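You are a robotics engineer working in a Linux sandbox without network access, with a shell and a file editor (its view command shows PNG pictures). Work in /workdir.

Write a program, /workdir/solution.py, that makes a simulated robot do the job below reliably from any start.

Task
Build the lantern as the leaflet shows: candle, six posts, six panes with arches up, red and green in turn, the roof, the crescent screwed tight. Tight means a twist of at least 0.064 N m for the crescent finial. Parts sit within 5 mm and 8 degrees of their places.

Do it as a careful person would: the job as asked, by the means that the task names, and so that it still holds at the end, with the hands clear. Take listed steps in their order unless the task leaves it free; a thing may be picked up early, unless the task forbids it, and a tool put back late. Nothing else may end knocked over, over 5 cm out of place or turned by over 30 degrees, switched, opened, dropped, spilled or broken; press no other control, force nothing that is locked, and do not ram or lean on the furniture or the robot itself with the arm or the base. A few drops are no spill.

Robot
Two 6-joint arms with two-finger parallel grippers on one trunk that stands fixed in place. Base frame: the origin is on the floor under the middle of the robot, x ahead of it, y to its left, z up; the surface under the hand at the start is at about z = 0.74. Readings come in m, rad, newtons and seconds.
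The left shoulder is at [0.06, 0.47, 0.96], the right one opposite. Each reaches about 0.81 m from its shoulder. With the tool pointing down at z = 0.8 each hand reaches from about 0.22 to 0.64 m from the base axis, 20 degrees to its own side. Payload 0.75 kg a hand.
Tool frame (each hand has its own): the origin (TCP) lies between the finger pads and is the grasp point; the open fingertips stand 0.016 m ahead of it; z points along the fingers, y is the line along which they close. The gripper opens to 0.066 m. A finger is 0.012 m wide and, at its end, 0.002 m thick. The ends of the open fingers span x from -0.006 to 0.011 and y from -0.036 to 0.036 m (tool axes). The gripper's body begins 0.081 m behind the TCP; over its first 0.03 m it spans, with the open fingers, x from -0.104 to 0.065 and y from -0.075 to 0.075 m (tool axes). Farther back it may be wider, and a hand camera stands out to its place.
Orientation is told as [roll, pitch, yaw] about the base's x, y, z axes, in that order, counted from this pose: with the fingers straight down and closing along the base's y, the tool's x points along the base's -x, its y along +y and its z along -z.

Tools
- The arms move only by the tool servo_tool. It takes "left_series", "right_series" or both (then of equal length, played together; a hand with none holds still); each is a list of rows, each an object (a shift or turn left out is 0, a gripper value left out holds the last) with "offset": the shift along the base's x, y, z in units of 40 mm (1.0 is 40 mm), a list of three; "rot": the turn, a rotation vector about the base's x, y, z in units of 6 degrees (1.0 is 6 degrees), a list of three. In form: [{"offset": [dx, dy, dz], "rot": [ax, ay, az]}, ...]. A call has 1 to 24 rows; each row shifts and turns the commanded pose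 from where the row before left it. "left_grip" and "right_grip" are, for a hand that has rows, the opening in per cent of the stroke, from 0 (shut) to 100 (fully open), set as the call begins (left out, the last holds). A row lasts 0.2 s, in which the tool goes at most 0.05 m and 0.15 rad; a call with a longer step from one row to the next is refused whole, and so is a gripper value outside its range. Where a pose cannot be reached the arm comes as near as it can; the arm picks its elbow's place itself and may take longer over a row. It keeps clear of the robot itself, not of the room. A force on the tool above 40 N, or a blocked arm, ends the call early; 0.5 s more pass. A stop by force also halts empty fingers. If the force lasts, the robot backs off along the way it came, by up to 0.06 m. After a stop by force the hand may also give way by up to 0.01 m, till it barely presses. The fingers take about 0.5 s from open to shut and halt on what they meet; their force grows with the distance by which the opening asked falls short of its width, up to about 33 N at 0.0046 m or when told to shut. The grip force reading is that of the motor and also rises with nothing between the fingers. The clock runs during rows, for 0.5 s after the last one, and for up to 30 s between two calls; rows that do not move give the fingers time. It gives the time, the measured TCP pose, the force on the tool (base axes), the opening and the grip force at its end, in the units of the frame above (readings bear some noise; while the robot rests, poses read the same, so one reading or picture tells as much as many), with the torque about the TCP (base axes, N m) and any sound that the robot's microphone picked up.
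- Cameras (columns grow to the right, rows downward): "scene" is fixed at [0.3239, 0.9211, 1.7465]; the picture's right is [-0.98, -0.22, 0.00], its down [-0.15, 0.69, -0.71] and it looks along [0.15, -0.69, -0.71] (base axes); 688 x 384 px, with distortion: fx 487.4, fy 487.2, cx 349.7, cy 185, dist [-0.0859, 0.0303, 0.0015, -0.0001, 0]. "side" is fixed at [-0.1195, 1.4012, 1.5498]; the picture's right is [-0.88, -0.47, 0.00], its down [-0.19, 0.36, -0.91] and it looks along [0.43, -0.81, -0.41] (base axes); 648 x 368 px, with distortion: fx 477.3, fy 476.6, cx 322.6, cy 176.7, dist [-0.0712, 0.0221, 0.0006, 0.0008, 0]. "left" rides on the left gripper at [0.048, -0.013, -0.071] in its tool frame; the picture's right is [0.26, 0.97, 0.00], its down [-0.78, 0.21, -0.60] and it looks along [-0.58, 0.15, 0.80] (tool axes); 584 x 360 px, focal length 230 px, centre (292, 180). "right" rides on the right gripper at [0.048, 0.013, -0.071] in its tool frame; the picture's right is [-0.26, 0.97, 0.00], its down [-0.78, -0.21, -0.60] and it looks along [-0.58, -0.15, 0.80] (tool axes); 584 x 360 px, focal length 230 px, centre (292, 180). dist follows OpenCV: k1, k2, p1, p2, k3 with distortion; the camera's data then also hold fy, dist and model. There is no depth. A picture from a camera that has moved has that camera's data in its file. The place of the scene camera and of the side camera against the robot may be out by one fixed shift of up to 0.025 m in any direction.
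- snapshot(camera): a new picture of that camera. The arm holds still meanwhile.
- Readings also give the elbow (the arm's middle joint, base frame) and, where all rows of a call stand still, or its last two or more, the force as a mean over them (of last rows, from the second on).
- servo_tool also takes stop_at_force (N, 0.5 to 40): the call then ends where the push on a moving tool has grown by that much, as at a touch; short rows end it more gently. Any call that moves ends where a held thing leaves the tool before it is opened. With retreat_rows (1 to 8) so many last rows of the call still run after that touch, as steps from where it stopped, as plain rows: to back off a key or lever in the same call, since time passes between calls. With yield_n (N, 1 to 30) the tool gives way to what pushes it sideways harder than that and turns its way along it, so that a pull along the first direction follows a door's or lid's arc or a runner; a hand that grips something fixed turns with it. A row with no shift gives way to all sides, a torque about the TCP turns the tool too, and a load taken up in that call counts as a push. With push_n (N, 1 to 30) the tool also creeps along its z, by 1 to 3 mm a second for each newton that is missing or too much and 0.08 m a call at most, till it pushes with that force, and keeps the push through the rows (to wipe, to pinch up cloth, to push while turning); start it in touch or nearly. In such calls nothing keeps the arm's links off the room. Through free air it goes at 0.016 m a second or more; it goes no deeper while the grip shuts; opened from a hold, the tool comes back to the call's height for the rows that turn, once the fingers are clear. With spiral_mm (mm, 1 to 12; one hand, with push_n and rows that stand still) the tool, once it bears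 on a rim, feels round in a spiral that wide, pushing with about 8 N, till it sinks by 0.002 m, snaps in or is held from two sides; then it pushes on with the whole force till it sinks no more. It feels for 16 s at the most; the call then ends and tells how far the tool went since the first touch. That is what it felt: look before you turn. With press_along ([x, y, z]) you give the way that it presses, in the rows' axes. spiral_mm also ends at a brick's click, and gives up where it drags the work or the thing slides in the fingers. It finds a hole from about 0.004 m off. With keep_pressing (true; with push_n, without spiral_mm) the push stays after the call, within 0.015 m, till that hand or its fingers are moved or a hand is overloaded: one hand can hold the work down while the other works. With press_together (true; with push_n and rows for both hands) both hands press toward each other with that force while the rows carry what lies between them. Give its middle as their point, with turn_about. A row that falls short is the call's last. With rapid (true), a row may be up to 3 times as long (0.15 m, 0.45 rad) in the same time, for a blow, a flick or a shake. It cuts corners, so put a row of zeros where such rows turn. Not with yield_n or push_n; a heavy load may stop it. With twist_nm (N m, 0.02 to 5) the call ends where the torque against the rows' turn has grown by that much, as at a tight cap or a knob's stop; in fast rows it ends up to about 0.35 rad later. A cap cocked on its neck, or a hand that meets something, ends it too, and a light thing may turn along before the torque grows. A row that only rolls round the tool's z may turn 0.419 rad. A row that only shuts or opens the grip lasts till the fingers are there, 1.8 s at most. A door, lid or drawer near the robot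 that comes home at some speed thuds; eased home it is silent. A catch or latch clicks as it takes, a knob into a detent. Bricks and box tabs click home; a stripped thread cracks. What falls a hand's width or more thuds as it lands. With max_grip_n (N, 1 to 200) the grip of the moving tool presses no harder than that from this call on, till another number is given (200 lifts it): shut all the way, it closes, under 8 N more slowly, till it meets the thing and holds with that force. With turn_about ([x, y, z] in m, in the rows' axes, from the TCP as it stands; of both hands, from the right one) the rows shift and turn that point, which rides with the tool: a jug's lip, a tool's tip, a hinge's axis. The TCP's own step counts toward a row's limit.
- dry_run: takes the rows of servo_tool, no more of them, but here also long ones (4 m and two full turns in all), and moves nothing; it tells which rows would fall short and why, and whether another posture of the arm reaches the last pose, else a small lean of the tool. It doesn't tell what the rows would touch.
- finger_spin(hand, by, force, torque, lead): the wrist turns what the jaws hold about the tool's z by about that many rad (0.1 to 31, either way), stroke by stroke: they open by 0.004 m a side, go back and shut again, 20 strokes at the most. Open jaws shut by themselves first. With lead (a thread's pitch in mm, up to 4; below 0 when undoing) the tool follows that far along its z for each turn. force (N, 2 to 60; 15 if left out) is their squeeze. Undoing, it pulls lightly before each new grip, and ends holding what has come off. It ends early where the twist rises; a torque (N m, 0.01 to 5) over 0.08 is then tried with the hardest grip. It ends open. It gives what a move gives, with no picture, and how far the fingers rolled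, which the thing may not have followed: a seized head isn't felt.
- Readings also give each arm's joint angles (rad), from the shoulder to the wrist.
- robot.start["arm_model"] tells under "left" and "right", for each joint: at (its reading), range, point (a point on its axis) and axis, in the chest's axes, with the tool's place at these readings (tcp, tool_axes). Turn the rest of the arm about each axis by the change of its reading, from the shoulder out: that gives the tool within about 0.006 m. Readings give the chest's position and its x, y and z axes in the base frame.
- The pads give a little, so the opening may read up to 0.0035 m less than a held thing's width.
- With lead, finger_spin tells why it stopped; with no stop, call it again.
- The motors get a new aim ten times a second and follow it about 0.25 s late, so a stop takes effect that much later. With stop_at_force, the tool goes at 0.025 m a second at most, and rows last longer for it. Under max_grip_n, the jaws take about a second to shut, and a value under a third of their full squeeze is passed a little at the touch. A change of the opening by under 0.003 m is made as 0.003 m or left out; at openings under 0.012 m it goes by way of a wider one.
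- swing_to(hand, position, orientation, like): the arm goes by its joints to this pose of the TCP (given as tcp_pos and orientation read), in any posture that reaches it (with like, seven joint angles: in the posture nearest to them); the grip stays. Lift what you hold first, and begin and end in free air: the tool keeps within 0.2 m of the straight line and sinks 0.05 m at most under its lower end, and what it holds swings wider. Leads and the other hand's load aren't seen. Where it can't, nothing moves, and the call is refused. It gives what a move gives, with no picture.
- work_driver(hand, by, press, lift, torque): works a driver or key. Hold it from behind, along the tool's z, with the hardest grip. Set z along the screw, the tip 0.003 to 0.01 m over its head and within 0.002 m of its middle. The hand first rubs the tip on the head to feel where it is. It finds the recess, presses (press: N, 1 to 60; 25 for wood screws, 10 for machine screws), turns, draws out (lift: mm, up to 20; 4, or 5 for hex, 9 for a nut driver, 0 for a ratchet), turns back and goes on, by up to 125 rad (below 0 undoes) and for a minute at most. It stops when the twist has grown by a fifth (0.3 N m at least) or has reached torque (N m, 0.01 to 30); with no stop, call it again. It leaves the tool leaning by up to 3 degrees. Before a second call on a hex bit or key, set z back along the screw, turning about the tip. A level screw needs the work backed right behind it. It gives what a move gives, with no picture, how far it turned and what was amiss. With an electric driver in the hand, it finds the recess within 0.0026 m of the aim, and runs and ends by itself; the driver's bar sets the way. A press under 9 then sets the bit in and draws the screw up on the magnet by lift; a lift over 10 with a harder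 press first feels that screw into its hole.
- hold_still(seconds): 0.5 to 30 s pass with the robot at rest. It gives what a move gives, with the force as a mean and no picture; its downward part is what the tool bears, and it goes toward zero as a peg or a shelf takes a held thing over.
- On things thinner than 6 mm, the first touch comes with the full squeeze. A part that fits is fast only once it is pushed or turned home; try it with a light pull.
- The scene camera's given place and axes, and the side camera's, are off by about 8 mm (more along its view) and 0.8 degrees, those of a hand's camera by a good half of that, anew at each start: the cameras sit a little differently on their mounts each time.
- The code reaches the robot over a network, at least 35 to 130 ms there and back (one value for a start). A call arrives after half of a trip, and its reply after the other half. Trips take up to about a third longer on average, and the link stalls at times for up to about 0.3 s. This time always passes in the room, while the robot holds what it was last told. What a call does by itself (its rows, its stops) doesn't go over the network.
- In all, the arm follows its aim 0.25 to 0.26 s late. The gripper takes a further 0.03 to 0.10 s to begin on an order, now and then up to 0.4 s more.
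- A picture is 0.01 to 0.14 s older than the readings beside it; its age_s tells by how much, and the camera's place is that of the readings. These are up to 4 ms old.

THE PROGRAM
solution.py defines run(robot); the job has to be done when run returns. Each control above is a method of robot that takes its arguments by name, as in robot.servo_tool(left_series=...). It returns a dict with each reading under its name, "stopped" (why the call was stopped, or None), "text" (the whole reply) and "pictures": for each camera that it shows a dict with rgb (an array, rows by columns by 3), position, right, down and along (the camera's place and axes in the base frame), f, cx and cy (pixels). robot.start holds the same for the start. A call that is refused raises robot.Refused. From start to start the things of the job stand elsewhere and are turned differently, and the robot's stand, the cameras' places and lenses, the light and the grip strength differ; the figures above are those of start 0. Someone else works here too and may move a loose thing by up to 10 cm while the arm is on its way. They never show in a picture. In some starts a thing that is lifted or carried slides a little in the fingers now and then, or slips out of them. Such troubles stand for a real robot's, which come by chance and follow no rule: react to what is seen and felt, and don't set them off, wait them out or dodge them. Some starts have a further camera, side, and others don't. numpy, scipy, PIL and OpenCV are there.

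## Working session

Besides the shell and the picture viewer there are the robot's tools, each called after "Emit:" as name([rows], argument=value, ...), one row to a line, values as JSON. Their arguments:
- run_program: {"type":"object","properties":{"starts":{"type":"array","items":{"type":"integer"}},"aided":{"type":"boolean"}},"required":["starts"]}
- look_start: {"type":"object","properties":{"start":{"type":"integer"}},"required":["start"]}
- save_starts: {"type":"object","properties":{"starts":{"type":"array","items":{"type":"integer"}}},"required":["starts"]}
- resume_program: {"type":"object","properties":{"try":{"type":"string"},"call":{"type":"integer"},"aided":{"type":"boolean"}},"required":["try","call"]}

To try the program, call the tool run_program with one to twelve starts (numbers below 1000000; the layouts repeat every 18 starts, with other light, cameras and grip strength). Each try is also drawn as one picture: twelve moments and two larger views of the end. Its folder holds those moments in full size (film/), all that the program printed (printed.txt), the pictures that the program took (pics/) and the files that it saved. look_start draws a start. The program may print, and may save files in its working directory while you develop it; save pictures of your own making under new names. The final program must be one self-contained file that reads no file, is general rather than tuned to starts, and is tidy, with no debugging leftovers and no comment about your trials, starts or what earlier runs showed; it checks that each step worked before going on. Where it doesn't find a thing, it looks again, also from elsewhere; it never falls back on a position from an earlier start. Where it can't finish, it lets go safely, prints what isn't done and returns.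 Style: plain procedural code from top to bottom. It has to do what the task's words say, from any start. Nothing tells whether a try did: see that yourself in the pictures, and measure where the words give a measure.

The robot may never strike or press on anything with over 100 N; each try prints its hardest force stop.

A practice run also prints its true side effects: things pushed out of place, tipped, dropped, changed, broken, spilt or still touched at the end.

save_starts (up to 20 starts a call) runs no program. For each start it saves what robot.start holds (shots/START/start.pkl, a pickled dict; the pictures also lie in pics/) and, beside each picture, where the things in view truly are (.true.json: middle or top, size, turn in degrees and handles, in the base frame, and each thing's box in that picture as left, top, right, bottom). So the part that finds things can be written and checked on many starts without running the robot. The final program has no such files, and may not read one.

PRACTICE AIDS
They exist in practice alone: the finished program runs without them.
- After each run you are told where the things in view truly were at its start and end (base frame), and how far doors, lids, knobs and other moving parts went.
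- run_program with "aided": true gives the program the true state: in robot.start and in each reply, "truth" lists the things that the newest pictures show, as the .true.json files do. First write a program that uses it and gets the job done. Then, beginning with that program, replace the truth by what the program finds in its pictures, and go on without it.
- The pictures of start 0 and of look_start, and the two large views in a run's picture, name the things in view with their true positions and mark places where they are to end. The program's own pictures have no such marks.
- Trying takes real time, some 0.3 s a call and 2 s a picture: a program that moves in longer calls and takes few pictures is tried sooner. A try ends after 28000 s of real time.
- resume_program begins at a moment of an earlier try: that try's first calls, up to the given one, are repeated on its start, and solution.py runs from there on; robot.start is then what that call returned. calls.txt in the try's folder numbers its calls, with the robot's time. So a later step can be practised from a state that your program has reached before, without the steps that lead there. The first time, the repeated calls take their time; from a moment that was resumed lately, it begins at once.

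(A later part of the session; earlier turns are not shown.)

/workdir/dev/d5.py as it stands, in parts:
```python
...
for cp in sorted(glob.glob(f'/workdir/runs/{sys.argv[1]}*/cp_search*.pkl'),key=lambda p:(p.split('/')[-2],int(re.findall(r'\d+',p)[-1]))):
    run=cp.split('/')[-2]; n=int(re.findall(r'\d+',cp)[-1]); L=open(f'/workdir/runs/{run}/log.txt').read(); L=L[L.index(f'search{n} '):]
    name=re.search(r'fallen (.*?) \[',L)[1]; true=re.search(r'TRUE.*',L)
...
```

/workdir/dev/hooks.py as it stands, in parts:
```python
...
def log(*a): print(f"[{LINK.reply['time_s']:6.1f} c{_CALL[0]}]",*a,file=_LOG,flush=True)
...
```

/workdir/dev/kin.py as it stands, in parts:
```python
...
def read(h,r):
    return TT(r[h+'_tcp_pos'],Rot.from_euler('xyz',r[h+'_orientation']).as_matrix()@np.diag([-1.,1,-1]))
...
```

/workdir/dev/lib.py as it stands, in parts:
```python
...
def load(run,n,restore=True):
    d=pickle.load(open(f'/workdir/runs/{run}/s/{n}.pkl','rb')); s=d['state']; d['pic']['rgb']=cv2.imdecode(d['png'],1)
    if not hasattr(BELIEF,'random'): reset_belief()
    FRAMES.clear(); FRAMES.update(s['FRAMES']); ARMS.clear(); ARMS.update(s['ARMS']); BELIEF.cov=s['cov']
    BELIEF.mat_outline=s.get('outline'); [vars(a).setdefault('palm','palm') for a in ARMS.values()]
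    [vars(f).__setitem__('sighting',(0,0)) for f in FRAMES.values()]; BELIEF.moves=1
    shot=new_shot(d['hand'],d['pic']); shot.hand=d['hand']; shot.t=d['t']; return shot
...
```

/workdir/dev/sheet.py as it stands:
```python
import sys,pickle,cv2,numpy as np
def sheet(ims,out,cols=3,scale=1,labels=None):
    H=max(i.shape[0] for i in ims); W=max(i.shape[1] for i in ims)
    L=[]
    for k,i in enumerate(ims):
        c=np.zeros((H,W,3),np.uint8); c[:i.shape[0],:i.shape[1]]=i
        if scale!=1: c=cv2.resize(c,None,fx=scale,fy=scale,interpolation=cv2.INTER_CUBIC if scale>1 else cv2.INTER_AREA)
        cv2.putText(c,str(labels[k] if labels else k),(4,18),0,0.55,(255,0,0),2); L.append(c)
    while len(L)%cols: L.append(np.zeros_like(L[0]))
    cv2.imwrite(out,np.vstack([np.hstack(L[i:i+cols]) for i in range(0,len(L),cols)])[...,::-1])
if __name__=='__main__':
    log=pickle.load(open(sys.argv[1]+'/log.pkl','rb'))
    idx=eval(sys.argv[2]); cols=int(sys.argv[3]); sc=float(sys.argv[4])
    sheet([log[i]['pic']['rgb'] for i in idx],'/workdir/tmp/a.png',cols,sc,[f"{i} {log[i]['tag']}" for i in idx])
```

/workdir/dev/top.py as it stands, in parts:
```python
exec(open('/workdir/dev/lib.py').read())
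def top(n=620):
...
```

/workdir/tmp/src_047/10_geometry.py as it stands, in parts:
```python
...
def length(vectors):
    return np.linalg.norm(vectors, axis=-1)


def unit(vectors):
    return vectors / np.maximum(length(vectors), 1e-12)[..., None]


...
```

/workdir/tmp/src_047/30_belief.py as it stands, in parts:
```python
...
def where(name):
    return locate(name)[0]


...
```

View /tmp/s.png

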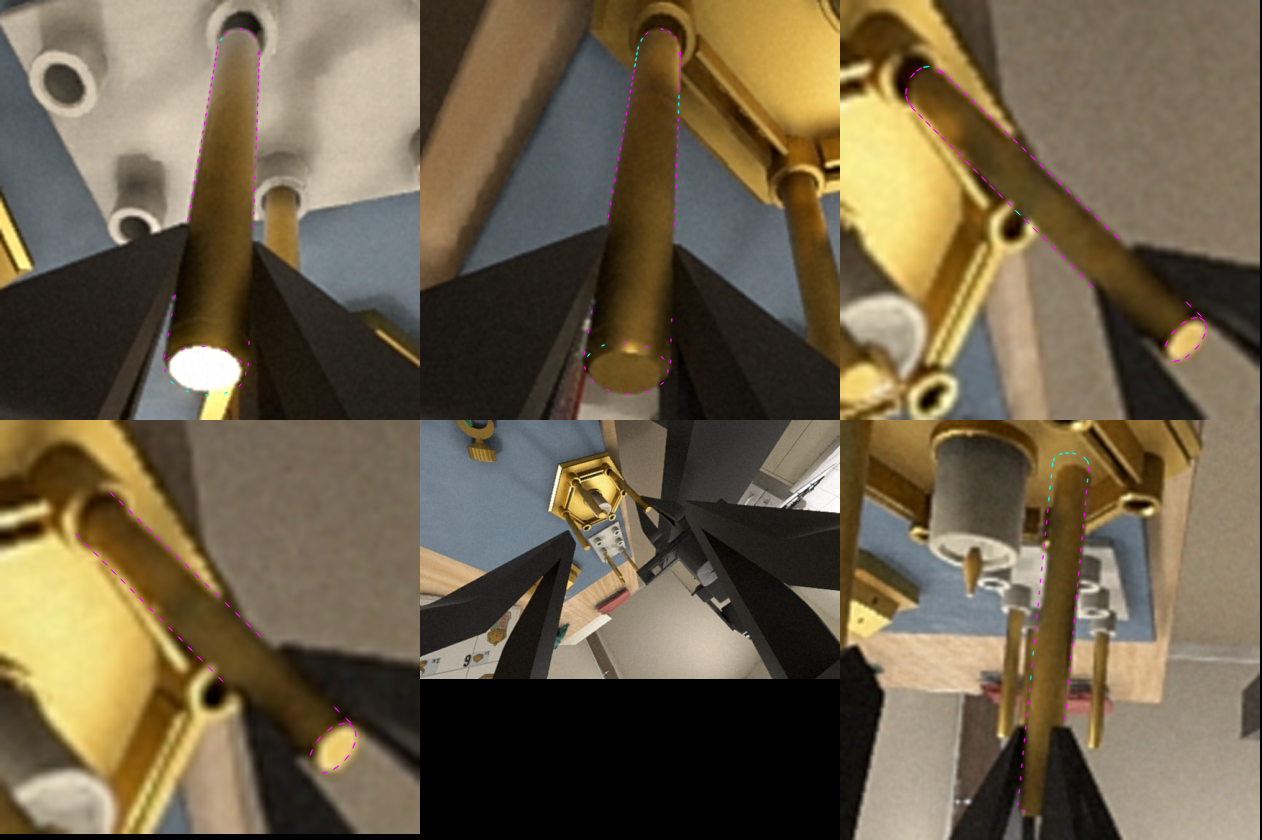

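```bash
cd /workdir; cat > dev/st1.py <<'E'
"""st1.py run-prefixes : first descents against the angle between the watching camera and the fingers' plane"""
exec(open('/workdir/dev/lib.py').read())
import re
rows=[]
for pre in sys.argv[1:]:
  for d in sorted(glob.glob(f'/workdir/runs/{pre}_*')):
    run=d.split('/')[-1]; cur=None
    for l in open(d+'/log.txt'):
        b=l.split('] ',1)[-1].strip()
        if m:=re.match(r'insert (.*?) (left|right) ',b): cur=dict(run=run,name=m[1],hand=m[2],tries=0,stalls=0,blur=0,shot=None,seen=None); rows.append(cur)
        if cur is None: continue
        if (m:=re.match(r'shot (\d+) (\w+) '+cur['name']+' ',b)) and m[2]!=cur['hand'] and cur['tries']==0: cur['shot']=int(m[1])
        if b.startswith('blurred') and cur['tries']==0: cur['blur']=1
        if b.startswith('hover'): cur['tries']+=1
        if b.startswith('feel') and cur['tries']==1: cur['stalls']=int(b.split()[1])
        if b.startswith('seen') and cur['seen'] is None: cur['seen']=np.array(b[b.index('[')+1:-1].split(),float)
        if b.startswith(('seat','TROUBLE')): cur=None
out=[]
for r in rows:
    if r['shot'] is None or r['seen'] is None: continue
    shot=load(r['run'],r['shot']); ray=unit(where(r['name'])[:3,3]-where(shot.camera)[:3,3])
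    r['a']=abs(ray@where(r['hand'])[:3,1]); r['d']=length(where(r['name'])[:3,3]-where(shot.camera)[:3,3]); out.append(r)
for kind in ('post','pane','candle','roof'):
    for lo,hi in ((0,.15),(.15,.3),(.3,.45),(.45,.6),(.6,1)):
        L=[r for r in out if r['name'].startswith(kind) and lo<=r['a']<hi]
        if L: print(kind,lo,'n',len(L),'retries',sum(r['tries']>1 for r in L),'stalled',sum(r['stalls']>0 for r in L),'blur',sum(r['blur'] for r in L),'miss rms %.2f max %.1f'%(np.sqrt(np.mean([length(r['seen'][:2])**2 for r in L])),max(length(r['seen'][:2]) for r in L)),'dist %.2f'%np.mean([r['d'] for r in L]))
for r in out:
    if r['tries']>1: print(r['run'],r['name'],r['tries'],r['seen'],round(r['a'],2))
E
python3 dev/st1.py 039 042 046 048
```

```text
post 0 n 15 retries 3 stalled 4 blur 4 miss rms 2.85 max 7.8 dist 0.33
post 0.15 n 25 retries 0 stalled 7 blur 3 miss rms 1.39 max 2.8 dist 0.32
post 0.3 n 36 retries 4 stalled 10 blur 8 miss rms 3.60 max 19.3 dist 0.33
post 0.45 n 41 retries 4 stalled 9 blur 2 miss rms 1.60 max 6.1 dist 0.32
post 0.6 n 45 retries 1 stalled 14 blur 0 miss rms 1.18 max 5.4 dist 0.33
pane 0 n 1 retries 0 stalled 1 blur 0 miss rms 0.49 max 0.5 dist 0.23
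pane 0.15 n 6 retries 1 stalled 3 blur 1 miss rms 1.26 max 2.4 dist 0.26
pane 0.3 n 9 retries 0 stalled 4 blur 1 miss rms 0.86 max 1.4 dist 0.29
pane 0.45 n 32 retries 0 stalled 12 blur 0 miss rms 0.93 max 1.7 dist 0.30
pane 0.6 n 82 retries 4 stalled 40 blur 1 miss rms 1.37 max 6.4 dist 0.28
candle 0.15 n 2 retries 0 stalled 2 blur 0 miss rms 1.19 max 1.6 dist 0.26
candle 0.3 n 5 retries 0 stalled 5 blur 0 miss rms 1.12 max 1.6 dist 0.26
candle 0.45 n 8 retries 1 stalled 8 blur 1 miss rms 1.92 max 3.2 dist 0.23
candle 0.6 n 14 retries 0 stalled 12 blur 0 miss rms 1.50 max 3.0 dist 0.25
roof 0.15 n 1 retries 0 stalled 0 blur 0 miss rms 1.08 max 1.1 dist 0.29
roof 0.3 n 1 retries 0 stalled 0 blur 0 miss rms 0.74 max 0.7 dist 0.26
roof 0.45 n 2 retries 0 stalled 1 blur 0 miss rms 2.43 max 2.9 dist 0.26
roof 0.6 n 16 retries 0 stalled 5 blur 0 miss rms 1.65 max 3.2 dist 0.28
039_start199 post 3 4 [ 1.08 -1.21  8.36] 0.49
039_start199 post 3 4 [ 1.92 -1.69  8.87] 0.45
039_start200 post 1 2 [ 5.27 -3.03 16.38] 0.46
039_start200 pane 5 2 [ 3.81  2.1  18.89] 0.81
039_start201 post 4 2 [ 4.06 -1.62  1.16] 0.13
039_start204 pane 1 4 [ 0.95 -6.37 14.68] 0.64
039_start205 pane 1 4 [ 1.19  2.11 16.37] 0.15
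039_start206 post 3 2 [ 3.94 -3.73 18.17] 0.83
042_start229 post 2 2 [ 3.63 -2.53 11.72] 0.38
042_start230 post 0 2 [ 3.25 -2.91 15.49] 0.48
042_start230 pane 1 2 [ 0.55 -1.43 13.24] 0.67
042_start232 candle 3 [ 1.97  2.49 20.13] 0.54
042_start233 pane 4 4 [ 1.5  -5.11 14.75] 0.64
046_start239 post 4 2 [ 2.81 -0.72 17.26] 0.37
046_start239 post 1 2 [-15.93  10.85   5.16] 0.33
046_start239 post 5 3 [ 6.34 -4.48 14.56] 0.11
046_start242 post 1 4 [-2.59  2.88 22.23] 0.4
048_start246 post 1 4 [ 3.86 -1.81 -0.23] 0.1
```

```bash
cd /workdir; ls; ls src dev tmp | head -100; diff -r src tmp/src_047 && echo same; wc -l solution.py tmp/solution_047.py
```

```text
dev
pics
runs
shots
solution.py
src
start0
tmp
dev:
__pycache__
build.py
c1.py
c10.py
c11.py
c12.py
c2.py
c3.py
c4.py
c5.py
c6.py
c7.py
c8.py
c9.py
d1.py
d2.py
d3.py
d4.py
d5.py
dropper.py
dry.py
dry2.py
dry3.py
dry4.py
dry5.py
dryall.sh
e1.py
e10.py
e11.py
e12.py
e13.py
e14.py
e15.py
e16.py
e17.py
e18.py
e19.py
e2.py
e20.py
e21.py
e22.py
e3.py
e4.py
e5.py
e6.py
e7.py
e8.py
e9.py
ed.py
ex.py
exh.py
f1.py
full.py
hooks.py
kin.py
lenses.pkl
lib.py
ls.sh
p1.py
panes.py
plot.py
replay.py
setd.py
shape.py
shapefit.py
sheet.py
show.py
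sj.py
st1.py
strip.py
sv.py
sw.py
t1.py
t10.py
t11.py
t12.py
t13.py
t14.py
t15.py
t16.py
t17.py
t18.py
t19.py
t2.py
t20.py
t21.py
t22.py
t23.py
t24.py
t25.py
t26.py
t27.py
t28.py
t29.py
t3.py
t30.py
t31.py
t32.py
t33.py
same
  2670 solution.py
  2533 tmp/solution_047.py
  5203 total
```

```bash
cd /workdir; cp tmp/solution_047.py solution.py; cat src/60_views*
```

```text
# ---------------------------------------------------------------- choosing where to look from


def tool_axes(azimuth, lean, roll=0.0):
    """Fingers leaning from straight down toward an azimuth; unrolled, the camera is on their near side."""
    return turn(Z * azimuth) @ turn(-Y * lean) @ FINGERS_DOWN @ turn(Z * roll)


def viewpoint(hand, point, distance, axes, pixel=(0, -70)):
    """The tool's pose, of these axes, that puts a point at a pixel counted from the picture's centre."""
    mount = FRAMES[hand + " camera"].local
    ray = axes @ mount[:3, :3] @ unit(np.r_[pixel, LINK.lenses[hand].focal])
    return pose(point - distance * ray - axes @ mount[:3, 3], axes)


def view_error(hand, tool, name, around):
    """About how far off a thing would be fitted, were the open hand at this pose."""
    shape, camera = shape_of(name), inverse(tool @ FRAMES[hand + " camera"].local)
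    blockers = [(part, camera @ frame, margin) for part, frame, margin in [(fingers_shape(FULL_OPENING), tool, 0.002)] + around]
    slopes = visible_edges(LINK.lenses[hand], shape, camera @ where(name), blockers).slopes
    if len(slopes) < 25:
        return 0.01
    cov = np.linalg.inv(slopes.T @ slopes * min(1, 100 / len(slopes)) + np.diag(spread(0.002, 0.03) ** -2.0))
    arms = np.concatenate([np.broadcast_to(np.eye(3), (len(shape.vertices), 3, 3)),
                           np.cross(np.eye(3), shape.vertices[:, None]).transpose(0, 2, 1)], 2)
    return np.sqrt(np.einsum("nij,jk,nik", arms, cov, arms) / len(arms))


def best_view(hand, names, avoid=()):
    """The posture from which a free hand sees these things best, unlike those to avoid; None if there is none."""
    random, room, arm = BELIEF.random, surroundings(hand), ARMS[hand]
    point = apply(where(names[0]), shape_of(names[0]).centre)
    around = [scenery(hand, name) for name in names]
    options = []
    for index in range(400):
        axes = tool_axes(heading(point - SHOULDER[hand]) + random.normal(0, 0.7), random.uniform(-0.2, 1.0), random.normal(0, 0.9))
        tool = viewpoint(hand, point, random.uniform(0.13, 0.3), axes, random.uniform((-90, -110), (90, -20)))
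        tool = tool if index else where(hand)
        joints = joints_for(hand, tool)
        if (strain(joints) > 2 or any(np.abs(joints - old).max() < 0.5 for old in avoid)
                or arm_gap(hand, joints, FULL_OPENING, room) < 0.025):
            continue
        errors = [view_error(hand, tool, name, blockers) for name, blockers in zip(names, around)]
        if errors[0] < 0.01:
            effort = 0.06 * np.abs(joints - arm.joints).max() + 0.1 * bool(index)
            options.append((np.log(errors[0] + 0.5 * sum(errors[1:])) + effort, index, joints))
        if len(options) == 40:
            break
    return min(options)[2] if options else None


def view_along(way, point):
    """The free hand and its posture that see a spot on the mat from well above, as nearly as may be along a way."""
    random, options = BELIEF.random, []
    rooms = {hand: surroundings(hand, [OTHER[hand]]) for hand in HANDS if not held_by(hand)}
    for hand, _ in product(rooms, range(300)):
        axes = tool_axes(heading(point - SHOULDER[hand]) + random.normal(0, 0.8), random.uniform(-0.3, 0.8), random.uniform(-3, 3))
        tool = viewpoint(hand, point, random.uniform(0.27, 0.33), axes)
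        joints = joints_for(hand, tool)
        options.append((strain(joints) + 6 * length(unit(point - apply(tool, FRAMES[hand + " camera"].local[:3, 3])) - way), hand, joints))
    for cost, hand, joints in sorted(options, key=lambda option: option[0]):
        if cost < 8 and arm_gap(hand, joints, FULL_OPENING, rooms[hand]) > 0.025:
            return hand, joints
    raise NoPath("no hand gets to where it would see the spot")


def inspect(hand, *names, tries=2):
    """Looks at things with a free hand, from elsewhere till the first one shows; returns those that were seen."""
    used, seen = [], set()
    while tries and names[0] not in seen and len(used) < 5:
        used.append(best_view(hand, names, used))
        if used[-1] is None:
            break
        with suppress(NoPath):
            travel(hand, used[-1], FULL_OPENING if ARMS[hand].opening < 0.06 else None)
            seen.update(look(hand, *names[::-1]))
            tries -= 1
    return seen


def nearer_hand(name):
    """The free hand whose shoulder is nearer to a thing."""
    return min((hand for hand in HANDS if not held_by(hand)), key=lambda hand: length(where(name)[:3, 3] - SHOULDER[hand]))
```

```bash
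cd /workdir; wc -l src/*; cat src/80_steps*
```

```text
   128 src/10_geometry.py
   304 src/20_shapes.py
   172 src/30_belief.py
   217 src/40_vision.py
   189 src/50_motion.py
   142 src/55_paths.py
    85 src/60_views.py
   234 src/62_search.py
   173 src/63_fallen.py
   147 src/65_grips.py
   189 src/70_handling.py
   305 src/80_steps.py
   180 src/85_screw.py
   112 src/90_run.py
  2577 total
# ---------------------------------------------------------------- putting the parts together

# How deep a part sinks into its seat.
RIM = {"candle": WELL_TOP - BASE_FLOOR, "post": SOCKET_TOP - BASE_FLOOR, "roof": 0.012,
       "red pane": SLOT_TOP - BASE_FLOOR, "green pane": SLOT_TOP - BASE_FLOOR}
ROOF_SEAT = shift(z=0.115)
SEATS = {}  # of the parts that are built in
BLUR = 0.0005  # a part's foot that is known no better than this is looked at from elsewhere
# A pane's way in from the side, led by the round sockets: how far before its slot and above the slot's floor.
PANE_ENTRY = [(0.0335, 0.04), (0.0155, 0.036), (0.012, 0.027), (0.0105, 0.021), (0.0095, 0.0175), (0.0065, 0.0172), (0, 0.017)]


def tool_for(name, support, place):
    """The tool's pose that brings what it holds to a place on a support."""
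    return where(support) @ place @ inverse(FRAMES[name].local)


def off_seat(name, support, seat):
    """How far a thing is from a seat, along the seat's axes."""
    return (inverse(seat) @ relate(name, support)[0])[:3, 3]


def is_seated(name, support, seat):
    """Whether a thing, or one of its likenesses, sits in a seat; it cannot truly be lower than that."""
    kind = FRAMES[name].kind
    steps = np.array([to_step(inverse(seat) @ relate(name, support)[0] @ same) for same in SAME_LOOK[kind]])
    if kind in ("post", "candle", "crescent"):
        steps[:, 5] *= 0.1
    step = steps[length(steps[:, 3:]).argmin()]
    note("seat", name, mm(step))
    return length(step[:2]) < 0.0035 and -0.008 < step[2] < 0.0035 and length(step[3:]) < 0.11


def watch(hand, name, support):
    """Looks with both cameras at a thing that a hand works on and at its support, from elsewhere if need be."""
    seen = {*look(hand, support, name), *look(OTHER[hand], support, name)}
    for size in (0.002, 0.006):
        for missing in {name, support} - seen:
            slacken(missing, size)
            seen |= inspect(OTHER[hand], missing, *{name, support} - {missing})
    if {name, support} - seen:
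        raise Trouble(f"the {FRAMES[name].kind} cannot be seen over the {support}")


def bring_over(name, support, place):
    """Carries a held thing to a place over its support, and the other hand to where it sees both."""
    hand = FRAMES[name].parent
    travel(hand, joints_for(hand, tool_for(name, support, place)))
    slacken(name, 0.0007)
    look(hand, support, name)
    inspect(OTHER[hand], name, support)


def hover(name, support, place, tolerance):
    """Holds a thing at a place over its support, as both cameras see it."""
    hand, foot = FRAMES[name].parent, FRAMES[name].local[:3, 3]
    settle(hand, tool_for(name, support, place), foot, 0.003, 0.06)
    watch(hand, name, support)
    line_up(hand, tool_for(name, support, place), foot, tolerance, 3)


def wiggle_down(name, support, seat):
    """Works a snug thing down to its seat by pressing it round in small circles."""
    for index in range(10):
        if off_seat(name, support, seat)[2] < 0.0015:
            break
        push_to(FRAMES[name].parent, tool_for(name, support, pose(turn(Z * 2 * index) @ (0.0012, 0, -0.002 - 0.0005 * index)) @ seat))
        note("  wiggle", mm(off_seat(name, support, seat)))


def feel_down(name, support, seat):
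    """Lowers a thing past the rim of its seat in short steps, lined up anew for each; on the rim it feels round."""
    hand, rim, stalls = FRAMES[name].parent, RIM[FRAMES[name].kind], 0
    while stalls < 7 and (height := off_seat(name, support, seat)[2]) > rim - 0.0025:
        aim = pose(turn(Z * 2.4 * stalls) @ (0.0004 * stalls, 0, height)) @ seat
        line_up(hand, tool_for(name, support, aim), FRAMES[name].local[:3, 3], 0.0005, 2)
        before = mm(off_seat(name, support, seat))
        push_to(hand, tool_for(name, support, shift(z=-0.003 - 0.0005 * stalls) @ aim))
        stalls += off_seat(name, support, seat)[2] > height - 0.001
        note("  feel", stalls, before, mm(off_seat(name, support, seat)))
    return stalls < 7


def lower_in(name, support, seat):
    """Lowers a thing that hangs just over its seat into it; tells whether it is seen to be there."""
    hand, kind = FRAMES[name].parent, FRAMES[name].kind
    if feel_down(name, support, seat):
        push_to(hand, tool_for(name, support, shift(z=-0.001) @ seat))
        note("  down", mm(off_seat(name, support, seat)), LINK.reply[hand + "_ft_force"])
    if kind == "candle":
        wiggle_down(name, support, seat)
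    slacken(name, 0.001)
    watch(hand, name, support)
    miss = off_seat(name, support, seat)
    note("  seen", mm(miss))
    return length(miss[:2]) < 0.0035 and miss[2] < max(0.0045, 0.55 * RIM[kind])


def way_in(name, support, seat):
    """The places by which a held thing comes to just over its seat: the far, the near, the watched one and any more."""
    hand, kind = FRAMES[name].parent, FRAMES[name].kind
    if support != "base" or not kind.endswith("pane"):
        return [shift(z=RIM[kind] + height) @ seat for height in (0.018, 0.012, 0.005)]
    outside = np.sign(seat[:3, 1] @ seat[:3, 3])
    ways = [[seat @ shift(0, side * across, height) for across, height in PANE_ENTRY] for side in (outside, -outside)]
    return min(ways, key=lambda way: 0.4 * (way is ways[1]) + strain(joints_for(hand, tool_for(name, support, way[1]))))


def insert(name, support, seat):
    """Puts a held thing into a seat and lets go of it."""
    hand = FRAMES[name].parent
    far, near, watched, *more = way_in(name, support, seat)
    note("insert", name, hand, joints_for(hand, tool_for(name, support, seat)))
    bring_over(name, support, far)
    for _ in range(4):
        move_straight(hand, tool_for(name, support, near))
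        hover(name, support, watched, 0.001)
        if all(settle(hand, tool_for(name, support, place), FRAMES[name].local[:3, 3], 0.0012) < 0.004 for place in more):
            if more:
                watch(hand, name, support)
            if np.linalg.eigvalsh(doubt(name, support)[:2, :2]).max() > BLUR ** 2:
                note("blurred")
                inspect(OTHER[hand], name, support)
            note("hover", name, mm(off_seat(name, support, seat)))
            if lower_in(name, support, seat):
                return release(name, support, seat)
        relax(hand)
        move_straight(hand, shift(z=max(0.005, watched[2, 3] - relate(name, support)[0][2, 3])) @ where(hand), 0.04)
        slacken(name, 0.001)
    raise Trouble(f"the {FRAMES[name].kind} does not go into its seat")


def expect_in(name, support, seat):
    put(name, support, seat, spread((0.001, 0.001, 0.002), (0.02, 0.02, 0.03)))


def release(name, support, seat):
    """Lets go of a thing in its seat and looks how it stands."""
    hand = FRAMES[name].parent
    relax(hand)
    let_go(hand, ARMS[hand].opening + 0.0013, support)
    expect_in(name, support, seat)
    slacken(support, 0.0005)
    if name not in look(OTHER[hand], support, name) + look(hand, support, name):
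        find(name)


def sits_right(name, seat):
    """Whether a part sits in its seat in the base; if it does not seem to, a fresh look decides."""
    if FRAMES[name].parent == "base" and not is_seated(name, "base", seat):
        expect_in(name, "base", seat)
        find(name)
    return FRAMES[name].parent == "base" and is_seated(name, "base", seat)


def spare_parts(kind):
    """The parts of a kind that are not built in, first those that have left their rack; if one is held, only that one."""
    names = sorted((name for name, frame in FRAMES.items() if frame.kind == kind and name not in SEATS), key=is_at_home)
    return [name for name in names if FRAMES[name].parent in HANDS] or names


def install(kind, seat):
    """Puts a candle, post, pane or roof into its seat in the base."""
    name = spare_parts(kind)[0]
    if FRAMES[name].parent in ("mat", "base") and is_seated(name, "base", seat):  # it has fallen into place
        expect_in(name, "base", seat)
    else:
        name, goal = get_hold(spare_parts(kind), [where("base") @ seat])
        insert(name, "base", inverse(where("base")) @ goal)
    if not sits_right(name, seat):
        raise Trouble(f"the {kind} does not sit right")
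    SEATS[name] = seat


def loose_parts():
    """Looks the lantern over with both hands; returns the kinds and seats of the parts that have left them."""
    for name in SEATS:
        slacken(name, 0.0005)
    for hand in HANDS:
        if inspect(hand, "base", *list(SEATS)[-3:]):
            look(hand, *SEATS)
    loose = [name for name, seat in SEATS.items() if not sits_right(name, seat)]
    return [(FRAMES[name].kind, SEATS.pop(name)) for name in loose]


# ---------------------------------------------------------------- making room


def site_cost(spot):
    """How ill a spot on the mat suits the lantern: the left hand is to come straight down on its top."""
    left, right = (length(apply(where("mat"), spot)[:2] - SHOULDER[hand][:2]) for hand in HANDS)
    return 5 * max(left, 0.505) + 5 * max(0, 0.45 - left) + right + 2 * max(0, 0.085 - within_mat(spot))


def building_place():
    """The best pose on the mat that the base can be drawn to; None if it is hardly better than where it is."""
    here, room = FRAMES["base"].local, on_mat("base", "crescent")
    margin, enough = min(0.008, gap([(SHAPES["base"], here)], room)), site_cost(here[:3, 3]) - 0.07
    spots = [spot for spot in CELLS[::2, ::2].reshape(-1, 3) if within_mat(spot) > 0.058 and site_cost(spot) < enough]
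    places = (pose(spot, here[:3, :3]) @ spin(Z, yaw) for spot in sorted(spots, key=site_cost) for yaw in (0, 0.15, -0.15, 0.3, -0.3, 0.45, -0.45))
    return next((place for place in places if all(gap([(SHAPES["base"], on_way)], room) > margin for on_way in way_to(place)[::-1])), None)


def way_to(place, spacing=0.02):
    """The base's poses on the mat, on its straight way to a place."""
    here = FRAMES["base"].local
    step = to_step(inverse(here) @ place)
    count = 3 + int(length(step[:3]) / spacing)
    return [here @ from_step(step * index / count) for index in range(1, count + 1)]


def free_places(name, hand, attitude=UPRIGHT, keep_clear=()):
    """Poses in which a thing can rest on the mat near a hand, well away from other things and some more points."""
    shape, shoulder = shape_of(name), apply(inverse(where("mat")), SHOULDER[hand])
    taken = np.vstack([on_mat(name).cloud, *keep_clear])[:, :2]
    spots = [spot for spot in CELLS[::7, ::7].reshape(-1, 3) if within_mat(spot) > shape.radius + 0.005]
    spots.sort(key=lambda spot: max(length((spot - shoulder)[:2]), 0.45) - 4 * min(length(taken - spot[:2]).min() - shape.radius, 0.07))
    return [where("mat") @ resting(shape, yaw @ attitude, spot) for spot in spots[:3] for yaw in YAWS[::2]]


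def set_down(name, places):
    """Puts a thing at one of some places on the mat."""
    goal = get_hold([name], places)[1]
    hand, grip = FRAMES[name].parent, inverse(FRAMES[name].local)
    travel(hand, joints_for(hand, shift(z=0.025) @ goal @ grip))
    move_straight(hand, shift(z=0.008) @ goal @ grip)
    push_to(hand, shift(z=-0.001) @ goal @ grip)
    relax(hand)
    let_go(hand, ARMS[hand].opening + 0.0013, "mat")
    put_on_mat(name, inverse(where("mat")) @ goal, 0.003)
    find(name)


def drag_grip(place):
    """The hand, grip and width with which to draw the base to a place; an arm pulls hardest toward its shoulder."""
    options = []
    for hand in HANDS:
        room = surroundings(hand, ["base", OTHER[hand]])
        for grip, same in product(GRIPS["base"], SAME_LOOK["base"]):
            start, end = (frame @ same @ grip.tool for frame in (where("base"), where("mat") @ place))
            way = unit((end - start)[:3, 3])
            cost = (tool_cost(hand, start, 0.01) + tool_cost(hand, end, 0.01) - way @ unit((start - where("base"))[:3, 3])
                    + 6 * abs(np.cross(start[:3, 3] - SHOULDER[hand], way)[2]))
            if cost < 8 and all(has_room(hand, tool, grip.width, room) for tool in (start, end)):
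                options.append((cost, hand, same @ grip.tool, grip.width))
    if not options:
        raise Trouble("no grip on the base is within reach")
    return min(options, key=lambda option: option[0])[1:]


def leave_base(hand):
    relax(hand)
    let_go(hand, GRIPS["base"][0].width, "mat")
    loosen("mat", spread((0, 0, 0.001), 0))
    local = FRAMES["base"].local
    put_on_mat("base", resting(SHAPES["base"], spin(Z, heading(local[:3, 0])), local[:3, 3]), 0.004)


def draw_base(place):
    """Draws the base over the mat by one of its slots, each joint's command ahead of it by as much as it lags."""
    hand, grip, width = drag_grip(place)
    note("base grip", hand, joints_for(hand, where("base") @ grip))
    stages = way_to(place, 0.012)
    take(hand, "base", grip, width)
    relax(hand)
    arm, sag = ARMS[hand], ARMS[hand].sag
    try:
        for stage in stages + [place]:
            goal = shift(z=0.001) @ where("mat") @ stage @ inverse(FRAMES["base"].local)
            push_to(hand, goal, 0.04)
            arm.sag = arm.sag + 0.7 * (arm.sent - arm.joints)
            note("drawn", mm((goal - where(hand))[:3, 3]), mm(ARMS[hand].sag - sag), LINK.reply[hand + "_ft_force"])
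    finally:
        arm.sag = sag
    leave_base(hand)
    look(hand, "base")


def lies_among(name, clouds):
    """Whether a thing lies among some points on the mat, or may do so because its place is not known."""
    shape = shape_of(name)
    return (FRAMES[name].parent != "mat"
            or length((np.vstack(clouds) - apply(FRAMES[name].local, shape.centre))[:, :2]).min() < shape.radius + 0.004)


def move_base():
    """Brings the base to where both hands can work on it; the crescent is first put out of its way."""
    for _ in range(3):
        find("base")
        place = building_place()
        note("base at", [round(length(where("base")[:2, 3] - SHOULDER[h][:2]), 3) for h in HANDS])
        if place is None:
            return
        note("building place", mm((where("mat") @ place)[:3, 3]), [round(length((where("mat") @ place)[:2, 3] - SHOULDER[h][:2]), 3) for h in HANDS])
        swept = [apply(on_way, SHAPES["base"].cloud) for on_way in way_to(place)]
        if FRAMES["crescent"].parent not in HANDS and lies_among("crescent", swept):
            find("crescent")
        if FRAMES["crescent"].parent in HANDS or lies_among("crescent", swept):
            hand, attitude = ("left", UPRIGHT) if where("crescent")[2, 2] > 0.9 else ("right", TOPPLED)
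            set_down("crescent", free_places("crescent", hand, attitude, swept))
            find("base")
        draw_base(place)
    find("base")
```

```bash
cd /workdir; cat src/70* src/90*
```

```text
# ---------------------------------------------------------------- handling a thing

BEHIND = 0.011  # how far behind a part the fingertips come down to push it


def with_support(name):
    """A thing, after the rack or base that it stands in."""
    parent = FRAMES[name].parent
    return [parent, name] if FRAMES[parent].kind else [name]


def pinch(hand, name, grip):
    """From now on the thing rides with the hand, whose pads have drawn it into the plane between them."""
    slip = to_step(relate(name, hand)[0] @ grip) * (1, 0, 1, 0, 1, 0)
    put(name, hand, from_step(slip) @ inverse(grip), spread(0, (0, 0, 0.02)))
    loosen(name, (0.001, 0.0003, 0.001, 0.006, 0.015, 0.006), grip)


def take(hand, name, grip, width):
    """Closes a hand on a thing that lies somewhere or is in the other hand."""
    kind, giver = FRAMES[name].kind, FRAMES[name].parent
    travel(hand, joints_for(hand, where(name) @ grip @ shift(z=-REACH_IN)), opening_for(width))
    if not look(hand, *with_support(name)):
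        note("not seen before the grip:", name)
        if giver in HANDS:
            look(giver, name)
        elif not inspect(OTHER[hand], name, *with_support(name)[:-1]):
            raise Trouble(f"the {kind} is not where it was")
    move_straight(hand, where(name) @ grip @ shift(z=-REACH_IN * 0.7))
    line_up(hand, where(name) @ grip @ shift(z=-REACH_IN * 0.7), np.zeros(3), 0.0015, 1)
    move_straight(hand, where(name) @ grip)
    line_up(hand, where(name) @ grip, np.zeros(3), 0.0008, 2)
    lower = shift(z=-0.003) @ where(name) @ grip
    if giver == "mat" and gap(hand_parts(lower, width)[:1], surroundings(hand, [name])) < 0:  # down to what it lies on
        push_to(hand, lower)
    note("at grip", name, mm(to_step(inverse(grip) @ relate(hand, name)[0])))
    set_grip(hand, 0, max_grip_n=20 if width > 0.03 else 200)
    note("gripped", mm(ARMS[hand].opening), mm(width))
    if not max(0.0007, width - 0.0045) < ARMS[hand].opening < width + 0.0015:
        let_go(hand, width)
        raise Trouble(f"the {hand} hand missed the {kind}")
    pinch(hand, name, grip)


def let_go(hand, width, parent=None):
    """Opens a hand and draws it back along its fingers; what it held is left on the parent."""
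    name = held_by(hand)
    set_grip(hand, opening_for(width))
    if name:
        attach(name, parent)
    move_straight(hand, where(hand) @ shift(z=-REACH_IN), 0.05)


def find_held(name):
    """Looks how a thing sits in the fingers, in which it may have slid or swung."""
    hand = FRAMES[name].parent
    for size in (0.0007, 0.003, 0.008):
        slacken(name, size)
        if look(hand, name) or inspect(OTHER[hand], name):
            return


def on_mat(*ignore):
    """The things on the mat, in its frame, but for these and what rides on them."""
    return pack([(shape_of(name), relate(name, "mat")[0]) for name in things()
                 if rides_on(name, "mat") and not any(name == other or rides_on(name, other) for other in ignore)])


def openness(name, step, others):
    """How far a level step takes a lying part from other things, above all tall ones, without meeting them or leaving the mat."""
    shape, here = shape_of(name), FRAMES[name].local
    points = apply(pose(step) @ here, shape.vertices)
    free = (length(points[:, None, :2] - others.cloud[:, :2]) - 0.5 * others.cloud[:, 2]).min()
    passing = min(gap([(shape, pose(part * step + 0.002 * Z) @ here)], others) for part in np.linspace(0.1, 1, 8))
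    return min(free, 0.03) + 8 * min(passing, 0) + min(within_mat(points).min() - 0.01, 0) - 0.05 * length(step)


def ways_to_push(name):
    """Hands, tool poses just behind a lying part, and level steps by which they can push it into the open; the best first."""
    shape, random, others = shape_of(name), BELIEF.random, on_mat(name)
    points, middle = apply(where(name), shape.cloud), apply(where(name), shape.centre)
    steps = [turn(Z * (heading(where(name)[:3, 2]) + index * np.pi / 2 + random.uniform(-0.4, 0.4))) @ X * far
             for index, far in enumerate(np.linspace(0.03, 0.11, 80))]
    for step, hand in product(sorted(steps, key=lambda step: -openness(name, step, others))[:40], HANDS):
        on_line = points[np.abs(np.cross(points - middle, unit(step))[:, 2]) < 0.008]
        rim = on_line[np.argmin(on_line @ unit(step) + on_line[:, 2])]
        start = middle + unit(step) * ((rim - middle) @ unit(step) - BEHIND)
        start[2] = max(rim[2], where("mat")[2, 3]) + 0.001
        before, after = surroundings(hand, [OTHER[hand]]), surroundings(hand, [name, OTHER[hand]])
        for lean in np.linspace(0, 0.9, 150):
            tool = pose(start, tool_axes(random.uniform(0, 7), lean, random.uniform(0, 7))) @ TIP
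            tool = shift(z=0.0052 * abs(tool[2, 0])) @ tool
            stroke = [pose(part * (step + BEHIND * unit(step))) @ tool for part in (1, 0.7, 0.35)]
            if (max(tool_cost(hand, end, LIFT) for end in (tool, stroke[0])) < 4 and has_room(hand, tool, 0, before, 0)
                    and all(has_room(hand, on_way, 0, after, 0) for on_way in stroke)):
                yield hand, tool, step


def push_out(name, hand, tool, step):
    """Pushes a lying part along with shut fingertips that glide on the mat."""
    note("push out", name, hand, mm(step), "lean", np.arccos(-tool[2, 2]))
    travel(hand, joints_for(hand, tool @ shift(z=-REACH_IN)), 0)
    move_straight(hand, shift(z=0.003) @ tool)
    push_to(hand, shift(z=-0.005) @ tool)
    note("  down", mm((where(hand) - tool)[:3, 3]), LINK.reply[hand + "_ft_force"])
    push_to(hand, pose(step + BEHIND * unit(step) - 0.005 * Z) @ tool)
    note("  pushed", mm((where(hand) - tool)[:3, 3]), LINK.reply[hand + "_ft_force"])
    put(name, "mat", pose(step) @ FRAMES[name].local, np.zeros(6))
    attach(name, None)
    relax(hand)
    let_go(hand, 0)


def pick_up(name, endings):
    for margin in (MARGIN, 0, -MARGIN):
        cost, *choice = choose_grip(name, endings, margin)
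        if cost < np.inf:
            break
    else:
        if FRAMES[name].parent == "mat" and (way := next(ways_to_push(name), None)):
            push_out(name, *way)
        raise Trouble(f"no grip on the {FRAMES[name].kind} is within reach")
    hand, grip, width = choice
    note("pick", name, hand, "lean", np.arccos(-(where(name) @ grip)[2, 2]), mm(grip[:3, 3]), joints_for(hand, where(name) @ grip))
    take(hand, name, grip, width)
    move_straight(hand, shift(z=LIFT) @ where(hand), 0.05)
    find_held(name)


def hand_over(name, options):
    """Passes a held thing to the other hand, in one of the grips that this hand can finish with."""
    giver = FRAMES[name].parent
    taker, giver_width = OTHER[giver], ARMS[giver].opening + 0.0013
    for _, second, width in islice(second_grips(name, inverse(FRAMES[name].local), giver_width, options), 6):
        place = meeting_place(giver, name, second, width)
        if place is not None:
            break
    else:
        raise Trouble(f"the hands cannot meet on the {FRAMES[name].kind}")
    note("handover", name, mm(second[:3, 3]), joints_for(giver, place @ inverse(FRAMES[name].local)), joints_for(taker, place @ second))
    travel(giver, joints_for(giver, place @ inverse(FRAMES[name].local)))
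    slacken(name, 0.0007)
    inspect(taker, name)
    take(taker, name, second, width)
    let_go(giver, giver_width)
    slacken(name, 0.001)
    look(taker, name)
    look(giver, name)
    park(giver)


def best_ending(name, places):
    """Of some places and their likenesses, the one that the holding hand brings a thing to most easily, with its cost."""
    hand, grip = FRAMES[name].parent, inverse(FRAMES[name].local)
    room = surroundings(hand, [OTHER[hand]])
    goals = likenesses(name, places)
    costs = [tool_cost(hand, goal @ grip, LIFT) for goal in goals]
    return next(((costs[k] + extra, goals[k]) for margin, extra in ((-0.0005, 0), (-0.003, 2)) for k in np.argsort(costs)
                 if costs[k] < 4.5 and has_room(hand, goals[k] @ grip, ARMS[hand].opening, room, margin)), (np.inf, None))


def is_at_home(name):
    return FRAMES[name].parent == FRAMES[name].home[0]


def get_hold(names, places):
    """Gets one of some like things into a hand that can bring it to one of some places; returns the thing and the place."""
    name, kind = names[0], FRAMES[names[0]].kind
    endings = {hand: usable_grips(hand, name, places, GRIPS[kind], surroundings(hand, [name, OTHER[hand]])) for hand in HANDS}
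    note("endings", name, {hand: [round(float(c), 2) for c, i, _ in options[:3]] for hand, options in endings.items()})
    if len(names) > 1:
        name = min(names, key=lambda name: (choose_grip(name, endings)[0] if FRAMES[name].parent else np.inf)
                   + length(relate(name, "base")[0][:3, 3]) + 10 * is_at_home(name))
    if FRAMES[name].parent not in HANDS:
        find(name)
        pick_up(name, endings)
    for passes in range(4):
        hand = FRAMES[name].parent
        cost, goal = best_ending(name, places)
        onward = next(second_grips(name, inverse(FRAMES[name].local), ARMS[hand].opening + 0.0013, endings[OTHER[hand]]), (np.inf,))
        if cost < min(onward[0] + HANDOVER_COST + passes, RELAY_COST + 1):
            if kind == "post" and goal[2, 2] < 0:  # its other end is now its foot
                put(name, hand, FRAMES[name].local @ END_OVER_END, spread(0.0005, 0.005))
                goal = goal @ END_OVER_END
            return name, goal
        hand_over(name, endings[OTHER[hand]] if onward[0] < np.inf else RELAYS.get(kind, []))
    raise Trouble(f"the {kind} is held in a way that does not reach its place")


# ---------------------------------------------------------------- the job


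def lose(hand, name):
    """Draws a hand away from what has slipped out of it, which may still stand right below."""
    below = relate(name, "mat")[0]
    below[2, 3] = min(below[2, 3], SOCKET_TOP)
    put(name, "mat", below, np.zeros(6))
    attach(name, None)
    move_straight(hand, where(hand) @ shift(z=-REACH_IN), 0.05)


def recover():
    """After trouble: finds out what the hands still hold, lets go of what they should not, and finds what has moved."""
    for hand, arm in ARMS.items():
        name = held_by(hand)
        arm.palm = "palm"
        with suppress(Trouble):
            relax(hand)
            if name == "base":
                leave_base(hand)
            elif name:
                set_grip(hand, 0)
                if arm.opening < 0.0007:
                    note("LOST", name)
                    lose(hand, name)
                else:
                    slacken(name, 0.002)
                    find_held(name)
            elif arm.opening < 0.04:
                let_go(hand, arm.opening)
    if BELIEF.tints:
        for name in [name for name, frame in FRAMES.items() if frame.kind and frame.parent is None] + ["base"]:
            with suppress(Trouble):
                find(name)


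def attempt(step, *arguments):
    """Does a step, and tries it again after trouble; a search in vain counts for several tries."""
    tries = 7
    while True:
        try:
            return step(*arguments)
        except (Trouble, LINK.robot.Refused) as trouble:
            note("TROUBLE", step.__name__, trouble)
            tries -= 4 if isinstance(trouble, Missing) else 1
            recover()
            if tries <= 0:
                raise


def farthest_first(seats, hand):
    return sorted(range(6), key=lambda index: -length((where("base") @ seats(index))[:3, 3] - SHOULDER[hand]))


def build():
    attempt(survey)
    checkpoint("survey")
    attempt(install, "candle", shift(z=BASE_FLOOR))
    checkpoint("candle")
    attempt(move_base)
    checkpoint("base")
    for index in farthest_first(socket_pose, "left"):
        attempt(install, "post", socket_pose(index))
    checkpoint("posts")
    first = farthest_first(socket_pose, "right")[0]
    for step, kind in zip((-1, 0, 1, -2, -3, 2), 3 * ("red pane", "green pane")):
        attempt(install, kind, slot_pose(first + step))
    checkpoint("panes")
    for kind, seat in attempt(loose_parts):
        attempt(install, kind, seat)
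    attempt(install, "roof", ROOF_SEAT)
    checkpoint("roof")
    attempt(start_thread)
    checkpoint("started")
    attempt(tighten)
    checkpoint("tight")
    attempt(straighten_roof)
    for arm in ARMS.values():
        arm.palm = "palm"
    if attempt(loose_parts):
        raise Trouble("not all parts have stayed in their seats")
    SEATS["crescent"] = relate("crescent", "base")[0]


def put_away(name):
    """Puts a held part back into its rack, or else down on a free spot of the mat."""
    support, seat = FRAMES[name].home
    if support in ("post rack", "pane rack"):
        find(support)
        insert(name, support, inverse(where(support)) @ get_hold([name], [where(support) @ seat])[1])
    else:
        set_down(name, free_places(name, "left") + free_places(name, "right"))


def run(robot):
    connect(robot)
    add_things()
    SEATS.clear()
    try:
        build()
        print("The lantern is built.")
    except (Trouble, robot.Refused) as trouble:
        missing = [name for name, frame in FRAMES.items() if frame.kind in GRIPS and name not in ("base", *SEATS)]
        print(f"The lantern is not finished: {trouble}. Not built in: {', '.join(missing)}.")
    for hand in HANDS:
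        with suppress(Trouble, robot.Refused):
            if held_by(hand):
                attempt(put_away, held_by(hand))
    for hand in HANDS:
        with suppress(Trouble, robot.Refused):
            park(hand)
```

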